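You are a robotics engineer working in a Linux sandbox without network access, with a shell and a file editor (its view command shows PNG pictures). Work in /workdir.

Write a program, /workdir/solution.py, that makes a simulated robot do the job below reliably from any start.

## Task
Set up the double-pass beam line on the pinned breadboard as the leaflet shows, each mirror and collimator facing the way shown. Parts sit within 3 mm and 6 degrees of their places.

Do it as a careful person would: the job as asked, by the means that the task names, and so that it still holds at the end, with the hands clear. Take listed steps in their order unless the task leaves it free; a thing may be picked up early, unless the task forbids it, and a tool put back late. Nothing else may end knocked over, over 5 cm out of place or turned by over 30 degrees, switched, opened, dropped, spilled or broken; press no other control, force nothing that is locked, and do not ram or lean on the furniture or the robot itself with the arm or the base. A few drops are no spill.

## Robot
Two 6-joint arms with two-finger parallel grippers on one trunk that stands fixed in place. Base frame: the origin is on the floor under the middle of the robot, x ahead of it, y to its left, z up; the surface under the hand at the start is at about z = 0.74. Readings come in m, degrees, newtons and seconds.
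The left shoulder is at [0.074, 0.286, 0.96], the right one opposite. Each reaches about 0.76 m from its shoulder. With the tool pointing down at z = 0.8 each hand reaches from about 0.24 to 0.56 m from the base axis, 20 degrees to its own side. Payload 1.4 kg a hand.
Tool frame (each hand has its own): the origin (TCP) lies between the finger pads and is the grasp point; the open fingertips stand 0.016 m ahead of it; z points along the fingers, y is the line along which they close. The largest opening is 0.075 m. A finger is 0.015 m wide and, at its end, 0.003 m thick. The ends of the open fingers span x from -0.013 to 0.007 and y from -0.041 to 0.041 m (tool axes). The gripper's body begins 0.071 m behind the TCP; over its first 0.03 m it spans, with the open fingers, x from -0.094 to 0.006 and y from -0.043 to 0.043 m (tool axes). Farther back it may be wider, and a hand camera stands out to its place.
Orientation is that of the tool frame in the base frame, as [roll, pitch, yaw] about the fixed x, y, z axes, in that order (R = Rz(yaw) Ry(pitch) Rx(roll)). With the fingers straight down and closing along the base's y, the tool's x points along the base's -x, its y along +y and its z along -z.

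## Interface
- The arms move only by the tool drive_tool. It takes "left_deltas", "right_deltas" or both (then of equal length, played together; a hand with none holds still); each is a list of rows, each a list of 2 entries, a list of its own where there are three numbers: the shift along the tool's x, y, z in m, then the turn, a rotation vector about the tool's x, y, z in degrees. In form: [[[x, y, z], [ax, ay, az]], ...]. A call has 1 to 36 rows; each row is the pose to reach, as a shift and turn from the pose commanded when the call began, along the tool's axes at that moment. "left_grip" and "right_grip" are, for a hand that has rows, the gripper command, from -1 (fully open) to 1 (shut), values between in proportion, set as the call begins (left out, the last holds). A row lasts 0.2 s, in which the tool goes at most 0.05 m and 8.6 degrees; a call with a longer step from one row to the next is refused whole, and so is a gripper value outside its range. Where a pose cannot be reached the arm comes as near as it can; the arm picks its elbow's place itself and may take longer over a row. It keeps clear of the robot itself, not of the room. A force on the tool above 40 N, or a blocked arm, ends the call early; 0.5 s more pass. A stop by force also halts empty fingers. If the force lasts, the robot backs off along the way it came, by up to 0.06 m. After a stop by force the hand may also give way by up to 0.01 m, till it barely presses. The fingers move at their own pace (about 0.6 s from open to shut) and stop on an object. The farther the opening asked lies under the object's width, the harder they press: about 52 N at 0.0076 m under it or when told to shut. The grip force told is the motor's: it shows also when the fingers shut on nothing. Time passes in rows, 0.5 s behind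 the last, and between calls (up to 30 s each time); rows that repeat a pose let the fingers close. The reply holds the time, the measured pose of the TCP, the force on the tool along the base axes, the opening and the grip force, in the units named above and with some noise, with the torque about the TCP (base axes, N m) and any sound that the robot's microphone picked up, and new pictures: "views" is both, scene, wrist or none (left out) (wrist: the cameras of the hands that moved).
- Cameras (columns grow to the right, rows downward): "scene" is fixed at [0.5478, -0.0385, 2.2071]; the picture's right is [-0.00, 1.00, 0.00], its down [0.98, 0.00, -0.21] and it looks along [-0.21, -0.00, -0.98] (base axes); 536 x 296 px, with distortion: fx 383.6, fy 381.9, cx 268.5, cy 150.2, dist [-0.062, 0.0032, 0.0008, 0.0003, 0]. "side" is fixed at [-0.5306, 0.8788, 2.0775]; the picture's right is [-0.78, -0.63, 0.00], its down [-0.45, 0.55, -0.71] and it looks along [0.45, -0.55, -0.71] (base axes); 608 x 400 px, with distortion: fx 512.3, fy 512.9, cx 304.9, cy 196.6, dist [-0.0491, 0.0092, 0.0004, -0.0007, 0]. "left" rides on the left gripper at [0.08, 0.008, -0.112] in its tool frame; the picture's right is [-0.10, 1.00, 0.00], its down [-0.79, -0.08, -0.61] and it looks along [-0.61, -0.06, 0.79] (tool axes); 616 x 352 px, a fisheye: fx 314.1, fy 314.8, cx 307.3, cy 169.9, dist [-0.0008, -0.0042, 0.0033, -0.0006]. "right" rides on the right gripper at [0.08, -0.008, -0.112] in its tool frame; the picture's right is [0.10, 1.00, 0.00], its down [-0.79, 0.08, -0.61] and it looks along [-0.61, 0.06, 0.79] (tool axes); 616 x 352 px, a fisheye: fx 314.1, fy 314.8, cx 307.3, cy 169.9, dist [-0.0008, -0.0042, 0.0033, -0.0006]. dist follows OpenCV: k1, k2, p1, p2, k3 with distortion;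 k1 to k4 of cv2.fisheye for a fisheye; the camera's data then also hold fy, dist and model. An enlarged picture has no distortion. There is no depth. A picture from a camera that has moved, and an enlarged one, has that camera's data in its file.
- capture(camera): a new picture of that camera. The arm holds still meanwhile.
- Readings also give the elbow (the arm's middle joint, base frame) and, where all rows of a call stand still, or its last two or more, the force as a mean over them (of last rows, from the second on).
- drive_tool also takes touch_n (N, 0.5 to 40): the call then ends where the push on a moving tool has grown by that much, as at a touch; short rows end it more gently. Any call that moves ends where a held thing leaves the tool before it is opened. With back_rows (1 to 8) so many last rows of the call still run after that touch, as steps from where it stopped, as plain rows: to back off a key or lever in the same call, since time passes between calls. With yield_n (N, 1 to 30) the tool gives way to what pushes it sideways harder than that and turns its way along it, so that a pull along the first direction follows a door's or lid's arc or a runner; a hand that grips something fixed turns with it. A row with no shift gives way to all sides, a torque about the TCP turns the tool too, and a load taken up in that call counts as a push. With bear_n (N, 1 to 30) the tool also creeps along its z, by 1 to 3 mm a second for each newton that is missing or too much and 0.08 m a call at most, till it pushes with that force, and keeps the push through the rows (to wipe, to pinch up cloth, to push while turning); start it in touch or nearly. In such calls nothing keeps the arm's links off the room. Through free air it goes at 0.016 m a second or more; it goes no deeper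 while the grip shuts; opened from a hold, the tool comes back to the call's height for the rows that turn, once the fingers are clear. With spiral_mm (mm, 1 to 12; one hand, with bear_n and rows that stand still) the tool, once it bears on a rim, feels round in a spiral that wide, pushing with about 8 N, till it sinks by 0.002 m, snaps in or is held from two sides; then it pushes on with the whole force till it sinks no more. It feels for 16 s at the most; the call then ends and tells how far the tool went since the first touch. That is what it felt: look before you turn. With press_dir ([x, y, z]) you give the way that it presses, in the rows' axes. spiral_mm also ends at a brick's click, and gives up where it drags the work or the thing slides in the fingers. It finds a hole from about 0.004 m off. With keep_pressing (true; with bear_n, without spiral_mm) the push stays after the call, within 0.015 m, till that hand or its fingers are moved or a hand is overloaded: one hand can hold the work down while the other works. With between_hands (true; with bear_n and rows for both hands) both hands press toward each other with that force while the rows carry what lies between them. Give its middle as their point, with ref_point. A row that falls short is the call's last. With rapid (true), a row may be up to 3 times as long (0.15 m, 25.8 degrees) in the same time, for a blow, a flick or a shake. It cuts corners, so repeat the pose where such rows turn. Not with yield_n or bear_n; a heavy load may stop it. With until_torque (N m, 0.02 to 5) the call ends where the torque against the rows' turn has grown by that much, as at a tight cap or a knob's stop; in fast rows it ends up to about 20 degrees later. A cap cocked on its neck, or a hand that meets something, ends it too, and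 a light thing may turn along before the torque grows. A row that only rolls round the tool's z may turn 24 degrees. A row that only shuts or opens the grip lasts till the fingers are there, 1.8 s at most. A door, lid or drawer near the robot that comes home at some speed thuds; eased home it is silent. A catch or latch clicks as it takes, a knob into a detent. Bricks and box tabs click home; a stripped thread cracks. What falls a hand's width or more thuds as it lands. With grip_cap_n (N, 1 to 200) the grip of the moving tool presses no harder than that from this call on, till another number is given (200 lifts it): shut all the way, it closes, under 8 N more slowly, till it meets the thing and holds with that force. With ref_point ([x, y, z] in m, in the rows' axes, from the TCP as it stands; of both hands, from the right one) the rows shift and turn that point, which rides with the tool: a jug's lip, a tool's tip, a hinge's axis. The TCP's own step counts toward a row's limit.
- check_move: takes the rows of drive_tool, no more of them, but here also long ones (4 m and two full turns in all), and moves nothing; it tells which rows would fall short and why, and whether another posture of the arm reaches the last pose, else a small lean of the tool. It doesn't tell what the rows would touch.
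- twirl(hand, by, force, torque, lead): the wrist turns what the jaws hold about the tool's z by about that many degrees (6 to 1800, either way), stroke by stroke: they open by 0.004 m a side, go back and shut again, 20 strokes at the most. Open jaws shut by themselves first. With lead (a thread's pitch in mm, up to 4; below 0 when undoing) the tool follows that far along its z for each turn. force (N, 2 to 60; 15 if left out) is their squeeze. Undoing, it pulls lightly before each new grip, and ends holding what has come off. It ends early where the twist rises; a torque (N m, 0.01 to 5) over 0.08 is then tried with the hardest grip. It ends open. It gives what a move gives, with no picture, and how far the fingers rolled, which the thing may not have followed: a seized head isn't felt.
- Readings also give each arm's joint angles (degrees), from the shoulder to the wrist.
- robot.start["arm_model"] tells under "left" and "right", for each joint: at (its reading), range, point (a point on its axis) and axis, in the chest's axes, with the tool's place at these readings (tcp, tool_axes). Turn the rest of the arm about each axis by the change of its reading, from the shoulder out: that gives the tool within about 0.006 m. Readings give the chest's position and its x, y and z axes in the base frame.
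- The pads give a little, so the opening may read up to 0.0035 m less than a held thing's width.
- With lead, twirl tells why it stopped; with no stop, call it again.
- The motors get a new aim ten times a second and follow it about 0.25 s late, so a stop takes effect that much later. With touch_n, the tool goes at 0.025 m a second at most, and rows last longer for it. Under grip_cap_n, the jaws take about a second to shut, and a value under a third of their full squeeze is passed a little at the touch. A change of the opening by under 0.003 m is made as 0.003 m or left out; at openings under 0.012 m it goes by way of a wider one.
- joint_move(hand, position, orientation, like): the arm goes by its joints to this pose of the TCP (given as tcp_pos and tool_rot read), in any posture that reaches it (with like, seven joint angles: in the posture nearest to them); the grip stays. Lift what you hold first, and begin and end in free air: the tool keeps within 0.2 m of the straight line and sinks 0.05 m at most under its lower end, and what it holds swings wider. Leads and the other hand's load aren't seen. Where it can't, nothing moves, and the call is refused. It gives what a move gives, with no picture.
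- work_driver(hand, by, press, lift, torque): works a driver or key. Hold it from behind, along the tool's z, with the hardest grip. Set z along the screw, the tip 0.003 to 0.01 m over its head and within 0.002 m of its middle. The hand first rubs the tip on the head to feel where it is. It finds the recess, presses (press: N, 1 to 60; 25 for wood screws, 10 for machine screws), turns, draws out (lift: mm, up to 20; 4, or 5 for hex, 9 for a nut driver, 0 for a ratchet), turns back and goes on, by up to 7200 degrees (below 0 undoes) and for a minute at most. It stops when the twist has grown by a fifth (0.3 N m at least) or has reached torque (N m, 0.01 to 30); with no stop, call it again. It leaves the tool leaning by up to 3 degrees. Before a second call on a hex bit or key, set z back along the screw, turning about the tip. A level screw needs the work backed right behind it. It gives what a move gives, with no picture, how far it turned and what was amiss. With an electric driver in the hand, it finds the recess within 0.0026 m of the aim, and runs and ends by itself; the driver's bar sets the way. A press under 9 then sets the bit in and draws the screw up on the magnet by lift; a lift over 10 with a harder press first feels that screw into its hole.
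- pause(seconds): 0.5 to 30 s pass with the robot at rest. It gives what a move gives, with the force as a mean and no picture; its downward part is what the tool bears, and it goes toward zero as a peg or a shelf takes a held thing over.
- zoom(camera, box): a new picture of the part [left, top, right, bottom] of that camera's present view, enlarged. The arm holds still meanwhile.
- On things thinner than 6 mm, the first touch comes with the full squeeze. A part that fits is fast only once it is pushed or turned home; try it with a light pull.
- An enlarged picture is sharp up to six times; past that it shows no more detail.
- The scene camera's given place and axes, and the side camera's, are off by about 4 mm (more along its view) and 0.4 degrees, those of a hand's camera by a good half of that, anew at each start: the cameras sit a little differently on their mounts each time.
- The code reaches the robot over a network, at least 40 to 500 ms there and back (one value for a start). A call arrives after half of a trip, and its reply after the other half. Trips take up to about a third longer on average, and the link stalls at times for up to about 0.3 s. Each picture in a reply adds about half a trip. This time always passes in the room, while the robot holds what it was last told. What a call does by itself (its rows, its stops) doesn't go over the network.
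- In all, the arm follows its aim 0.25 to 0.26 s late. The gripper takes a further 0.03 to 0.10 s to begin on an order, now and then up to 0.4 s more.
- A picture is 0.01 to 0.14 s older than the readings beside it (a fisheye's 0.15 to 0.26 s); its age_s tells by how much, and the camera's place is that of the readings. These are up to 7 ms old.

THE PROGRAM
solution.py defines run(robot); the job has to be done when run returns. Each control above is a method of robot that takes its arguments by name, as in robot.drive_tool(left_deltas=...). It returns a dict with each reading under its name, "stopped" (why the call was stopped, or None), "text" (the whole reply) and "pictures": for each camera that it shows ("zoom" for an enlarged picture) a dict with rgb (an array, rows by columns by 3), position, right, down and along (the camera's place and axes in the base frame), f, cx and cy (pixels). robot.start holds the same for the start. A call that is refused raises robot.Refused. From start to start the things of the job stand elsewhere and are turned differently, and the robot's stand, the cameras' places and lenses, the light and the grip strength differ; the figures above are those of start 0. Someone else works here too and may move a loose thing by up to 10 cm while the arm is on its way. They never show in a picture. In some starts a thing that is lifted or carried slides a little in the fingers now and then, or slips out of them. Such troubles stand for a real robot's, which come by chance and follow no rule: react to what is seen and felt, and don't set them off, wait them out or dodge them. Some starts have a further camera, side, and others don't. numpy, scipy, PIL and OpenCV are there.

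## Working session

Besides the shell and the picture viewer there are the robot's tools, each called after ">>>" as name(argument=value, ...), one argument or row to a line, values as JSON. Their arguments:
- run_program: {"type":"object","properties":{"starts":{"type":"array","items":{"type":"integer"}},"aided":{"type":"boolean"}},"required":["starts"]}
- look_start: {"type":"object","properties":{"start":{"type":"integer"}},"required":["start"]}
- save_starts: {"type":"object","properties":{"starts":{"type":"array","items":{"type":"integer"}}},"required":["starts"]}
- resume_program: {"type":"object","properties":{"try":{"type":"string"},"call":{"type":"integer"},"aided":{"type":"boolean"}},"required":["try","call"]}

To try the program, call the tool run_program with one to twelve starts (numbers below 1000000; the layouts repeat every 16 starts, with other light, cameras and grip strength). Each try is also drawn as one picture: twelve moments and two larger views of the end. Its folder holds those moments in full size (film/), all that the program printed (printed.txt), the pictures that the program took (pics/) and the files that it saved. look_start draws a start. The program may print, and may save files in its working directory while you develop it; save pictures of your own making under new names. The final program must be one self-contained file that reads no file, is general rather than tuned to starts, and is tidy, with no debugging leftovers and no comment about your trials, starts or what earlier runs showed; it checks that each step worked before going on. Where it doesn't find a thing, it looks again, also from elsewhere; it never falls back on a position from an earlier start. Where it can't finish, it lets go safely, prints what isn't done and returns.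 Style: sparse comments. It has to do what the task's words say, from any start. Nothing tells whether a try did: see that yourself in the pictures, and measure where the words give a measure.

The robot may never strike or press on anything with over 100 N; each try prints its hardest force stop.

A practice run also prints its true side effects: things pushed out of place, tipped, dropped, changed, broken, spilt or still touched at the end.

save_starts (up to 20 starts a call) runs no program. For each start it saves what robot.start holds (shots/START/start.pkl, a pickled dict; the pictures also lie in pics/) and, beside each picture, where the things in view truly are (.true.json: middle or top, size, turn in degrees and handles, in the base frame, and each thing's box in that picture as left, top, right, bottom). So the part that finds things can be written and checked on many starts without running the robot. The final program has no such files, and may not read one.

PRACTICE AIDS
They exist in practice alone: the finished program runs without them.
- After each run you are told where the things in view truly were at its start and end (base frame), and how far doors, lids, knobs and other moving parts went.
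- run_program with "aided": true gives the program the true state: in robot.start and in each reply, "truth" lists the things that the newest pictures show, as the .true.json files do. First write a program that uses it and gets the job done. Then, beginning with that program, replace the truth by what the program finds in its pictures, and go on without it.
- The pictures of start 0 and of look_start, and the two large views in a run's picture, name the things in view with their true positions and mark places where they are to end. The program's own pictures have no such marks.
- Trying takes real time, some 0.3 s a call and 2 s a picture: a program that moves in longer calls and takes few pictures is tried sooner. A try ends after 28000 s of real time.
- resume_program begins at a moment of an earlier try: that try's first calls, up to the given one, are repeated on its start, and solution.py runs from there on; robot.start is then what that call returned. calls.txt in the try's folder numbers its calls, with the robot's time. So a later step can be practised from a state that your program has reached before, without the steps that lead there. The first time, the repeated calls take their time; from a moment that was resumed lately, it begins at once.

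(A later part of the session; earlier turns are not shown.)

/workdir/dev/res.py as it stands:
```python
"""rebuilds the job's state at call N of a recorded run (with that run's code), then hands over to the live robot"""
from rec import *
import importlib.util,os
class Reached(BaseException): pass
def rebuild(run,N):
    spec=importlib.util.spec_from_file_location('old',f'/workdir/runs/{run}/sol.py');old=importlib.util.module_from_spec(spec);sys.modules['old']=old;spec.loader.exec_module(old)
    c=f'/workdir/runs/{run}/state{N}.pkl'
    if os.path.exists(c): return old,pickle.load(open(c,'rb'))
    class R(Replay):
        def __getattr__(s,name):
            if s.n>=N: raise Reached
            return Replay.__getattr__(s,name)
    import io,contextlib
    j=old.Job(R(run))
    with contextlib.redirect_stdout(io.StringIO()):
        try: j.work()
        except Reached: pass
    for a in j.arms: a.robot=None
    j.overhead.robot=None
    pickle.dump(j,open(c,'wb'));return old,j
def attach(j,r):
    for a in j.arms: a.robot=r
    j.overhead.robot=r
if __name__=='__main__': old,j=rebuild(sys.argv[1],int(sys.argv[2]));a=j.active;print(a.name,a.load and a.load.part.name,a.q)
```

```bash
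cd /workdir && ls && ls dev runs 2>/dev/null | head -80 && cat solution.py && cat dev/e4.py && wc -l src/*
```

```text
build.py
dev
lay.py
m_left.png
m_right.png
m_scene.png
m_side.png
pics
runs
shots
solution.py
src
src_v1
src_v2
start0
v.png
v2.png
v3.png
dev:
__pycache__
an1.py
an2.py
an3.py
an4.py
an5.py
an6.py
an7.py
an8.py
an9.py
bT.pkl
bboard.py
bundle.py
c15.pkl
cal_007_start0.pkl
cal_007_start10.pkl
cal_009_start0.pkl
cal_009_start10.pkl
core0.py
drive.py
dump.py
e1.py
e2.py
e3.py
e4.py
ed.py
fake.py
fing.py
hx.py
kin.py
kin0.py
leaf0.pkl
leaf1.pkl
mod0.py
mont.py
moves.py
o1.txt
o2.txt
plot.py
presses.py
rack.pkl
rec.py
refine.py
res.py
sol.py
sub.py
t1.py
t10.py
t10s.py
t11.py
t12.py
t13.py
t14.py
t15.py
t16.py
t17.py
t18.py
t19.py
t2.py
t20.py
t21.py
t22.py
t23.py
t24.py
t25.py
t26.py
t3.py
t4.py
t5.py
t6.py
t7.py
t8.py
t9.py
truth.py
viz.py

runs:
002_start1
003_start6
import sys; sys.path.insert(0,'/workdir/dev')
from e4 import run
from res import *
def run(robot):
    o,j=rebuild('020_start37',133);r=Rec(robot);attach(j,r);arm=j.active;L=arm.load;log=open('log.txt','w')
    from old import np,inv,shift,apply,untwist,STATIONS,norm,STEERED
    say=lambda *a:print(*a,file=log,flush=True)
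    goal=min(j.bench.goals(6),key=lambda g:norm(untwist(inv(g)@L.part.T)))
    st=dict(c=np.eye(4))
    def where(): return untwist(inv(goal)@st['c']@arm.tool()@L.hold)[[0,1,2,5]].round(1).tolist()
    def poise(off):
        j.lift(arm);wanted=goal@shift(*off,7.4)
        q=arm.swung(arm.solve(inv(st['c'])@wanted@inv(L.hold))[0],6,L.foot);arm.lower(q,j.bench.hover(arm.tool(q),L.points),L.foot)
        for look in range(3):
            st['c']=j.sight_goal(arm,goal);aim=inv(st['c'])@wanted;there=arm.steer(arm.q,L.foot,aim[:3,3])
            if look and (abs(there-arm.q)[3:5]<.2+.03*look).all(): break
            arm.home_in(L.foot,aim[:3,3],(.35,.12,.14),6)
        inside=arm.swung(arm.q,aim[2,3]-2-apply(arm.tool(),L.foot)[2],L.foot);home=arm.above(inside,-8.4,L.foot)
        arm.glide(list(np.linspace(arm.q,inside,9)[1:])+arm.line(inside,home,.25));return home
    def wiggle(A,push,yaw=0):
        c=arm.command.copy();q=arm.q;c[1]=q[1]+arm.lead[0,1]+push;c[3:6]=q[3:6]+arm.lead.mean(0)[3:6]
        t=np.arange(16)*np.pi/4;rows=c+np.c_[0*t,0*t,0*t,A*np.cos(t),A*np.sin(t),yaw*np.sin(1.5*t)]
        arm.send(list(rows)+[c,c]);return where()
    def spiral(mm,n):
        T=o.forward(arm.side,arm.command);d=T[:3,:3].T@(0,0,-1.)
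        rep=r.drive_tool(**{arm.name+'_deltas':[[[0,0,0],[0,0,0]]]*2},bear_n=n,spiral_mm=mm,press_dir=d.tolist());arm.take(rep);arm.command=arm.read;say('    ',[l for l in rep['text'].split('\n') if not l.startswith(('left','right','chest','clock'))][:3],rep[arm.name+'_contact_force']);return where()
    offs=[(1,0),(0,1.3),(-1,0),(0,-1.3),(1.3,1.3),(-1.3,-1.3)]
    say('start',where());say(' push',wiggle(0,1.5))
    for mode in('wiggle','spiral'):
        for k,off in enumerate(offs):
            poise(off);out=[where()]
            if mode=='wiggle':
                for A,p,y in((0,2,0),(1.8,1,1.5),(2.5,1,2),(3.2,1,2.5)):
                    if out[-1][2]>2.5: out+=[(A,p),wiggle(A,p,y)]
            elif out[-1][2]>2.5: out.append(spiral(3,10))
            j.sight_goal(arm,goal);say(mode,off,*out,'seen',untwist(inv(goal)@L.part.T).round(1))
            if mode=='spiral': j.lift(arm);arm.jump(arm.q)
  205 src/p1_geom.py
  273 src/p2_models.py
  288 src/p3_arm.py
  181 src/p4a_vision.py
  154 src/p4b_find.py
  225 src/p5_plan.py
  137 src/p6_job.py
  304 src/p7_work.py
 1767 total
```

```bash
cd /workdir && cat src/p1* src/p2*
```

```text
"""Sets up the double-pass beam line on the pinned breadboard.

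Lengths are in mm, angles in degrees. The world frame is the board's: its origin lies in the
middle of the board's top, x points away from the robot and y to the robot's left.
"""
from collections import namedtuple
from contextlib import suppress
from functools import cache, cached_property
from itertools import product

import cv2
import numpy as np
from scipy.spatial import ConvexHull, KDTree
from scipy.spatial.transform import Rotation

RAD = np.pi / 180
TABLE = -12.0


class Trouble(Exception):
    """A step did not work."""


# ---------------------------------------------------------------- geometry

def pose(R=np.eye(3), p=(0, 0, 0)):
    T = np.eye(4)
    T[:3, :3], T[:3, 3] = R, p
    return T


def shift(x=0, y=0, z=0):
    return pose(p=(x, y, z))


def turn(axis, angle):
    """Turn about x, y or z; takes arrays of angles too."""
    a = np.asarray(angle) * RAD
    i, j = {'x': (1, 2), 'y': (2, 0), 'z': (0, 1)}[axis]
    T = np.tile(np.eye(4), a.shape + (1, 1))
    T[..., i, i] = T[..., j, j] = np.cos(a)
    T[..., j, i] = np.sin(a)
    T[..., i, j] = -np.sin(a)
    return T


inv = np.linalg.inv


def apply(T, P):
    return np.asarray(P, float) @ T[:3, :3].T + T[:3, 3]


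def apply_each(poses, P):
    return P @ poses[:, :3, :3].transpose(0, 2, 1) + poses[:, None, :3, 3]


def twist(x):
    return pose(Rotation.from_rotvec(x[3:], degrees=True).as_matrix(), x[:3])


def untwist(T):
    return np.concatenate([T[..., :3, 3], Rotation.from_matrix(T[..., :3, :3]).as_rotvec(degrees=True)], -1)


def norm(v):
    return np.linalg.norm(v, axis=-1)


def unit(v):
    return v / (norm(v)[..., None] + 1e-12)


def heading(T):
    return np.arctan2(T[1, 0], T[0, 0]) / RAD


def turned(T, angle):
    """A pose turned on the spot about the vertical."""
    return pose(turn('z', angle)[:3, :3] @ T[:3, :3], T[:3, 3])


def spread(*sigmas):
    return np.diag(np.square(np.array(sigmas, float)))


def thin_out(points, gap):
    return points[np.unique(np.round(points / gap), axis=0, return_index=True)[1]]


def tool_down(yaw=0, lean=0, roll=0):
    return turn('z', yaw) @ turn('y', -lean) @ turn('x', roll) @ turn('y', 180)


def block(x0, x1, y0, y1, z0, z1, corner=0, bevel=0):
    levels = [(z0, 0), (z1 - bevel, 0), (z1, bevel)] if bevel else [(z0, 0), (z1, 0)]
    points = []
    for z, k in levels:
        c = corner + 0.41 * k if corner else k
        for x, sx in ((x0, 1), (x1, -1)):
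            for y, sy in ((min(y0, y1), 1), (max(y0, y1), -1)):
                points += [(x + sx * c, y + sy * k, z), (x + sx * k, y + sy * c, z)]
    return np.unique(np.array(points, float), axis=0)


def ring(axis, level, u, v, radius, n=24):
    t = np.arange(n) * 2 * np.pi / n
    return np.insert(np.c_[u + radius * np.cos(t), v + radius * np.sin(t)], axis, level, axis=1)


def rod(axis, start, end, u, v, radius, n=24):
    return np.vstack([ring(axis, level, u, v, radius, n) for level in (start, end)])


def disc(axis, level, u, v, radius, facing):
    return ring(axis, level, u, v, radius), np.eye(3)[axis] * facing


class Body:
    """Convex solids, with discs and lines drawn on them."""
    OUTLINE, CREASE, LINE, RED_LINE = range(4)

    def __init__(self, solids, discs=(), lines=(), step=1.2):
        self.hulls = [ConvexHull(points) for points in solids]
        self.planes = [np.unique(hull.equations.round(6), axis=0) for hull in self.hulls]
        self.corners = np.vstack(solids)
        self.centre = (self.corners.min(0) + self.corners.max(0)) / 2
        self.radius = norm(self.corners - self.centre).max()
        self.discs, self.lines, self.step = discs, lines, step

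    @cached_property
    def edges(self):
        """Points along all edges: place, direction, the normals on both sides, kind."""
        found, up = [], np.array([0, 0, 1.0])
        for hull in self.hulls:
            normals = hull.equations[:, :3]
            for f, (triangle, others) in enumerate(zip(hull.simplices, hull.neighbors)):
                for m, g in enumerate(others):
                    cos = normals[f] @ normals[g]
                    if g > f and cos < 0.9999:
                        a, b = hull.points[np.delete(triangle, m)]
                        found.append((a, b, normals[f], normals[g], self.CREASE if cos < 0.85 else self.OUTLINE))
        for points, normal in self.discs:
            found += [(a, b, normal, normal, self.CREASE) for a, b in zip(points, np.roll(points, 1, 0))]
        found += [(np.r_[a, 0.0], np.r_[b, 0.0], up, up, kind) for a, b, kind in self.lines]
        rows = []
        for a, b, *rest in found:
            n = max(1, round(norm(b - a) / self.step))
            if norm(b - a) > 0.5:
                rows += [(a + (b - a) * (k + 0.5) / n, unit(b - a), *rest) for k in range(n)]
        return [np.array(column) for column in zip(*rows)]

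    @cached_property
    def skin(self):
        """Points about 3 mm apart all over the surface."""
        points = []
        for hull in self.hulls:
            for a, b, c in hull.points[hull.simplices]:
                n = int(max(norm(b - a), norm(c - a), norm(c - b)) / 3) + 1
                points += [a + ((b - a) * i + (c - a) * j) / n for i in range(n + 1) for j in range(n + 1 - i)]
        return thin_out(np.array(points), 2.5)

    def distance(self, P):
        """A lower bound of the points' distance, negative inside."""
        return np.min([(P @ planes[:, :3].T + planes[:, 3]).max(-1) for planes in self.planes], 0)

    def crossings(self, P, Q, grow=0.0):
        """For each solid, where the lines from P (0) to Q (1) enter and leave it."""
        for planes in self.planes:
            a = P @ planes[:, :3].T + planes[:, 3] - grow
            b = Q @ planes[:, :3].T + planes[:, 3] - grow
            t = a / (a - b + 1e-12)
            enter = np.where(a > 0, np.where(b > 0, 2, t), 0).max(-1)
            yield enter, np.where((a <= 0) & (b > 0), t, 1).min(-1)

    def blocks(self, P, Q, grow=0.0):
        """Which of the lines from P to Q pass through the body."""
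        D = Q - P
        t = np.clip(((self.centre - P) * D).sum(1) / ((D * D).sum(1) + 1e-9), 0, 1)
        near = np.flatnonzero(norm(P + t[:, None] * D - self.centre) < self.radius + 2 * max(grow, 0))
        hit = np.zeros(len(P), bool)
        if len(near):
            for enter, leave in self.crossings(P[near], Q if Q.ndim == 1 else Q[near], grow):
                hit[near] |= enter < leave
        return hit

    def seen_edges(self, eye):
        P, D, left, right, kind = self.edges
        ray = unit(eye - P)
        a, b = (ray * left).sum(1), (ray * right).sum(1)
        outline = (a > 0) != (b > 0)
        k = np.flatnonzero(outline | ((kind != self.OUTLINE) & (a > 0.15) & (b > 0.15)))
        k = k[~self.blocks(P[k], eye, -0.15)]
        return P[k], D[k], np.where(outline[k], self.OUTLINE, kind[k])


def hidden(P, eye, covers):
    """Which points are hidden from the eye by covers, given as (body, pose, margin)."""
    out = np.zeros(len(P), bool)
    for body, T, margin in covers:
        back = inv(T)
        out |= body.blocks(apply(back, P), apply(back, eye), margin)
    return out


# ---------------------------------------------------------------- the hand, the bench and the parts

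def finger_piece(*levels):
    return np.array([(x, y, z) for z, far, thick in levels for x in (7.5, far) for y in (0, thick)], float)


FINGER_PIECES = [finger_piece((16, -5, 2.5), (-12, -31, 6.5)),
                 finger_piece((-12, -31, 6.5), (-34, -54, 15.5)),
                 finger_piece((-34, -54, 15.5), (-45, -94, 20), (-55, -94, 24), (-71, -94, 24))]
FINGERS = {side: Body([piece * (1, side, 1) for piece in FINGER_PIECES]) for side in (1, -1)}
PALM = Body([block(-94, 9, -52, 52, -101, -68), block(-80, -8, -36, 36, -200, -101)])
CAMERA = Body([apply(shift(86, 0, -128) @ turn('y', -37.6), block(-13, 13, -23, 23, -13, 13)),
               block(-14, 80, -16, 16, -140, -120)])
LIMBS = [Body([block(-45, 45, -45, 45, -45, 300)]), Body([block(-45, 280, -45, 45, -35, 105)]),
         Body([block(-45, 110, -45, 45, -60, 60)])]


def hand_bodies(opening):
    return [(FINGERS[side], shift(y=side * opening / 2)) for side in (1, -1)] + [(PALM, np.eye(4))]


@cache
def hand_points(opening):
    points = [apply(T, np.vstack([body.corners, thin_out(body.skin, 20)]))
              for body, T in hand_bodies(opening) + [(CAMERA, np.eye(4))]]
    return np.vstack(points)


# The leaflet's plan: what stands where, and how it is turned.
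FAR_ROW = ['input collimator', 'isolator', 'holder', 'splitter', 'modulator', 'holder', 'holder', 'iris', 'end mirror']
STATIONS = [(name, shift(43, 168 - 42 * k) @ turn('z', -90)) for k, name in enumerate(FAR_ROW)] + [
    ('folding mirror', shift(-43, 42) @ turn('z', -90)), ('holder', shift(-43, -21) @ turn('z', -90)),
    ('shutter', shift(-43, -84) @ turn('z', -90)), ('output collimator', shift(-43, -168) @ turn('z', 90))]
PINNED = len(STATIONS)
HOLDER_OF = {'red frame': 2, 'blue frame': 5, 'yellow frame': 6, 'green frame': 10}
STATIONS += [(name, STATIONS[k][1] @ shift(z=8)) for name, k in HOLDER_OF.items()]
BEAM = [((43, 166), (43, -166)), ((-43, 40), (-43, -166)), ((40, 42), (-40, 42))]
PIN_HEIGHT, POST_HEIGHT, RACK_FLOOR = 7.4, 26.0, -6.0


def board_lines():
    lines = [(a, b, Body.RED_LINE) for a, b in BEAM]
    for _, T in STATIONS[:PINNED]:
        x, y = T[:2, 3]
        for s in (1, -1):
            lines.append(((x - 26, y + s * 12.86), (x + 26, y + s * 12.86), Body.LINE))
            lines.append(((x + s * 27.86, y - 11), (x + s * 27.86, y + 11), Body.LINE))
    return lines


BOARD = Body([block(-79, 79, -194, 194, TABLE, 0)], lines=board_lines(), step=3.5)
# Kept clear of: the bench, the board with its pins, the cable kit at its left, the wall.
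FIXTURES = Body([block(-2000, 2000, -2000, 2000, -500, TABLE), block(-79, 79, -194, 194, TABLE, PIN_HEIGHT),
                 block(0, 140, 385, 1200, TABLE, 45), block(-260, 0, 405, 1200, TABLE, 5),
                 block(-400, 600, -1500, -440, TABLE, 60), block(400, 900, -2000, 2000, TABLE, 2000)])
# The robot's deck and shoulders in its own frame, with the room that it keeps round them.
TRUNK = Body([block(-300, 168, -520, 520, 0, 875)] + [rod(2, 0, 1100, 60, y, 85, 8) for y in (-300, 0, 300)])
LEAFLET_SLOPE = 28
LEAFLET_PICTURES = [[(-193, 27), (-10, 27), (-10, 102), (-193, 102)], [(192, 62), (36, 26), (7, 68), (165, 102)]]


HUES = {'red': 359, 'orange': 28, 'gold': 39, 'yellow': 49, 'green': 136, 'teal': 188, 'blue': 223, 'purple': 265}
PAINTS = [*HUES, 'black', 'metal']


def on_board(point, margin=0):
    return abs(point[0]) < 79 + margin and abs(point[1]) < 194 + margin


def leaflet_stand(half_width):
    return Body([np.array([(x, y, z) for y in (-half_width, half_width)
                           for x, z in ((0, 0), (140, 265), (200, 265), (200, 0))], float)])


class Kind:
    """A kind of part: its painted solids, and the pairs of faces (direction, from, to) it can be held by."""

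    def __init__(self, solids, discs, pinches, twofold=True, base=True):
        if base:
            solids = solids + [(block(-11.8, 11.8, -26.8, 26.8, 0.4, 7.9), 'metal')]
            discs = discs + [disc(2, 8, 0, s * 21.5, 2.35, 1) for s in (1, -1)]
        self.body = Body([points for points, _ in solids], discs)
        self.paints, self.pinches, self.twofold = [paint for _, paint in solids], pinches, twofold

    @cached_property
    def spots(self):
        """Points on the painted faces, their normals and their paints."""
        found = []
        for hull, planes, paint in zip(self.body.hulls, self.body.planes, self.paints):
            P = thin_out(Body([hull.points]).skin, 3.5)
            heights = P @ planes[:, :3].T + planes[:, 3]
            N = planes[heights.argmax(1), :3]
            edge = ((heights > -0.9) & (N @ planes[:, :3].T < 0.8)).any(1)
            keep = ~edge & (self.body.distance(P + N) > 0) & (paint is not None)
            for points, _ in self.body.discs:
                keep &= norm(P - points.mean(0)) > norm(points[0] - points.mean(0)) + 1
            found += [(p, n, PAINTS.index(paint)) for p, n in zip(P[keep], N[keep])]
        return [np.array(column) for column in zip(*found)]

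    @cached_property
    def rests(self):
        """The poses in which it can lie on a level top, upright first."""
        corners = self.body.corners
        centre = np.average([hull.points.mean(0) for hull in self.body.hulls], 0, [h.volume for h in self.body.hulls])
        found = [np.eye(4)]
        for plane in np.unique(ConvexHull(corners).equations.round(3), axis=0):
            T = shift(z=-plane[3]) @ pose(Rotation.align_vectors([(0, 0, -1)], [plane[:3]])[0].as_matrix())
            P = apply(T, corners)
            edges = ConvexHull(P[P[:, 2] < 0.4, :2]).equations
            if (edges @ np.r_[apply(T, centre)[:2], 1]).max() < -1 and all(T[2, :3] @ o[2, :3] < 0.97 for o in found):
                found.append(T)
        return found

    @cached_property
    def reversed_edges(self):
        return KDTree(apply(turn('z', 180), self.body.edges[0]))

    def seen_spots(self, eye):
        P, N, paints = self.spots
        k = np.flatnonzero((unit(eye - P) * N).sum(1) > 0.25)
        k = k[~self.body.blocks(P[k], eye, -0.15)]
        return P[k], paints[k]

    @cache
    def grasps(self, rest):
        """Tool poses in the part's frame that suit this rest and the upright one, the widths held, and costs."""
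        grid = np.arange(-50.0, 51)
        x, z = np.meshgrid(grid, grid)
        inside = np.minimum(np.minimum(7.5 - x, 16 - z), (x + 5 + 0.93 * (16 - z)) * 0.73)
        pad, bulk = np.float32([(inside > (0 if rest else 2)) & (z > -14), inside > -3])
        depth = bulk * np.float32(1 + np.maximum(2 - z, 0) ** 2 / 30)

        def headroom(T, width):
            return apply(T, hand_points(round(width)))[:, 2].min() + T[2, 0] * x + T[2, 2] * z

        found = []
        for direction, low, high, price in self.pinches:
            A, width = turn('z', direction - 90) @ shift(0, (low + high) / 2, 25), high - low
            P, Q = (apply(A, np.stack([x, 0 * x + y, z], -1)) for y in (-50, 50))
            spans = list(self.body.crossings(P, Q))
            front = np.max([np.where(a < b, 50 - 100 * a, -50) for a, b in spans], 0) - width / 2
            back = np.max([np.where(a < b, 100 * b - 50, -50) for a, b in spans], 0) - width / 2
            maps = np.float32([(abs(front) < 0.35) & (abs(back) < 0.35), np.maximum(front, back) > 0.5,
                               np.maximum(front, back) > -width / 2])
            for yaw, lean in product((0, 180), range(-175, 181, 5)):
                R = tool_down(yaw, lean)
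                if (self.rests[rest] @ A @ R)[2, 2] > -0.35:
                    continue
                M = R[:3:2, :3:2]
                face, knobs, matter = (cv2.warpAffine(m, np.c_[M, 50 - M @ (50, 50)], (101, 101),
                                                      flags=cv2.INTER_LINEAR | cv2.WARP_INVERSE_MAP) for m in maps)
                area, struck, covered = (cv2.filter2D(m, -1, k, borderType=cv2.BORDER_CONSTANT)
                                         for m, k in ((face, pad), (knobs, bulk), (matter, depth)))
                cost = 2 * (1 - np.minimum(area, 160) / 160) ** 2 + covered / 900 + 0.004 * abs(x)
                if abs(lean) < 70:
                    cost += 0.12 * np.maximum(16 - headroom(A @ R, width), 0)
                floored = headroom(self.rests[rest] @ A @ R, width + 16) < 1
                cost[(struck > 0.5) | (area < 20) | (covered > 1200) | floored] = np.inf
                i = np.unravel_index(cost.argmin(), cost.shape)
                if np.isfinite(cost[i]):
                    found.append((A @ R @ shift(x[i], 0, z[i]), width, cost[i] + price))
        return [np.array(column) for column in zip(*found)] or [np.zeros((0, 4, 4)), np.zeros(0), np.zeros(0)]


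def both_faces(level, height, radius):
    return [disc(0, s * (level + 0.2), 0, height, radius, s) for s in (1, -1)]


def square_pinches(x, y, price=0.2):
    return [(0, -x, x, 0), (90, -y, y, price)]


def collimator(paint):
    return Kind([(block(-6.9, 6.9, -15, 15, 9, 45.9, 1.5, 0.9), paint), (rod(0, -16.2, -6.9, 0, 30, 4, 12), None),
                 (rod(0, -19.9, -16.2, 0, 30, 2.7, 12), None)], [disc(0, 7.1, 0, 30, 4.8, 1)],
                square_pinches(6.9, 15), False)


def mirror(paint, angle):
    solids = [(block(-4, 5, -14, 14, 8, 46, 2, 1.3), paint), (rod(0, -5.45, -4, 0, 30, 10.4, 32), None)]
    solids += [(rod(0, 5, 15.8, -9 * s, 30 + 11 * s, 4, 10), None) for s in (1, -1)]
    return Kind([(apply(turn('z', angle), points), colour) for points, colour in solids], [],
                [(angle, -5.45, 5, 0.6), (angle + 90, -14, 14, 0)], False)


def posts(foot, top):
    back = np.vstack([block(-6.9, 6.9, 13.35, 17.15, foot, top - 3), block(-6.9, 6.9, 14.6, 17.15, foot, top)])
    jaw = np.vstack([block(3.35, 6.9, 9.4, 13.35, foot, top - 3), block(4.5, 6.9, 9.4, 13.35, foot, top)])
    return [back * (1, s, 1) for s in (1, -1)] + [jaw * (k, s, 1) for s in (1, -1) for k in (1, -1)]


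def frame(paint):
    outline = [(-13, 0), (13, 0), (13, 44), (9, 48), (-9, 48), (-13, 44)]
    return Kind([(np.array([(x, *p) for x in (-3, 3) for p in outline], float), paint)], both_faces(3, 22, 7.3),
                square_pinches(3, 13, 0.5), base=False)


KINDS = {
    'input collimator': collimator('teal'),
    'output collimator': collimator('blue'),
    'end mirror': mirror('red', 0),
    'folding mirror': mirror('metal', 225),
    'shutter': Kind([(block(-6.5, 6.5, -15, 15, 8, 46, 1.3, 0.8), 'orange')], both_faces(6.5, 30, 3.5),
                    square_pinches(6.5, 15)),
    'modulator': Kind([(block(-11.9, 11.9, -15, 15, 8, 44, 1.4, 0.8), 'purple'), (rod(2, 44, 51.5, 0, 0, 3.4, 12), None)],
                      both_faces(11.9, 30, 2), square_pinches(11.9, 15)),
    'isolator': Kind([(rod(0, -13.8, 13.8, 0, 29.8, 13.95, 32), 'gold'),
                      (block(-10.8, 10.8, -11.6, 11.6, 8.4, 20.3, 1), 'black')],
                     both_faces(13.8, 29.8, 2.5), square_pinches(13.8, 14, 0.5)),
    'splitter': Kind([(block(-11.8, 11.8, -14.7, 14.7, 40.1, 44.7, 1.2), 'metal'),
                      (block(-9.9, 9.9, -9.9, 9.9, 20.4, 40.1, 0.3), None),
                      (block(-11.5, 11.5, -14.7, 14.7, 8.8, 20.4, 1.3), 'black')], [], square_pinches(11.8, 14.7)),
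    'iris': Kind([(rod(0, -3.7, 3.7, 0, 29.8, 14.8, 32), 'black'), (block(-3.7, 3.7, -5.9, 5.9, 8.4, 17, 0.8), 'black'),
                  (rod(2, 42, 53.8, 0, 0, 1.5, 8), None)], both_faces(3.7, 29.8, 8.4), square_pinches(3.7, 14.8, 1.5)),
    'holder': Kind([(points, 'black') for points in posts(8, 34)], [], square_pinches(6.9, 17.15)),
    **{name: frame(name.split()[0]) for name in HOLDER_OF},
}
RACK_POSTS = Body(posts(0, 16))


class Part:
    def __init__(self, name, T, score=1.0):
        self.name, self.kind, self.T, self.score = name, KINDS[name], T, score
        self.station, self.carries, self.failures = None, 0, []

    @property
    def middle(self):
        return apply(self.T, self.kind.body.centre)

    def dislike(self, arm, grasp):
        """A cost for grasps like those that have failed."""
        return sum(1 + 1.5 * (other is arm) for other, tried in self.failures if tried[:3, 2] @ grasp[:3, 2] > 0.97)

    @property
    def rest(self):
        return int(np.argmax([rest[2, :3] @ self.T[2, :3] for rest in self.kind.rests]))

    @property
    def grasps(self):
        return self.kind.grasps(self.rest)

    @property
    def settled(self):
        """The nearest pose in which it rests on the bench, on the board or in a slot."""
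        rest = self.kind.rests[self.rest]
        T = self.T @ inv(rest)
        top, slot = (0, 8) if on_board(self.middle) else (TABLE, RACK_FLOOR)
        slotted = self.name in HOLDER_OF and not self.rest and T[2, 3] > (top + slot) / 2
        return shift(*T[:2, 3], slot if slotted else top) @ turn('z', heading(T)) @ rest


class Load:
    """A part in the fingers; hold is its pose in the tool's frame, anchor the one it had since it last slid."""

    def __init__(self, part, hold, grasp, width):
        self.part, self.source, self.width, self.score = part, part.T, width, 0.6
        # The pads centre the part and set it square to them.
        self.hold = self.anchor = twist(untwist(hold @ grasp) * (1, 0, 1, 0, 1, 0)) @ inv(grasp)

    @property
    def points(self):
        return apply(self.hold, self.part.kind.body.corners)

    @property
    def foot(self):
        return self.hold[:3, 3]


def is_home(T, goal, leeway=1.0):
    off = untwist(inv(goal) @ T) / leeway
    return norm(off[:2]) < 2.2 and abs(off[2]) < 2.5 and norm(off[3:]) < 4.5
```

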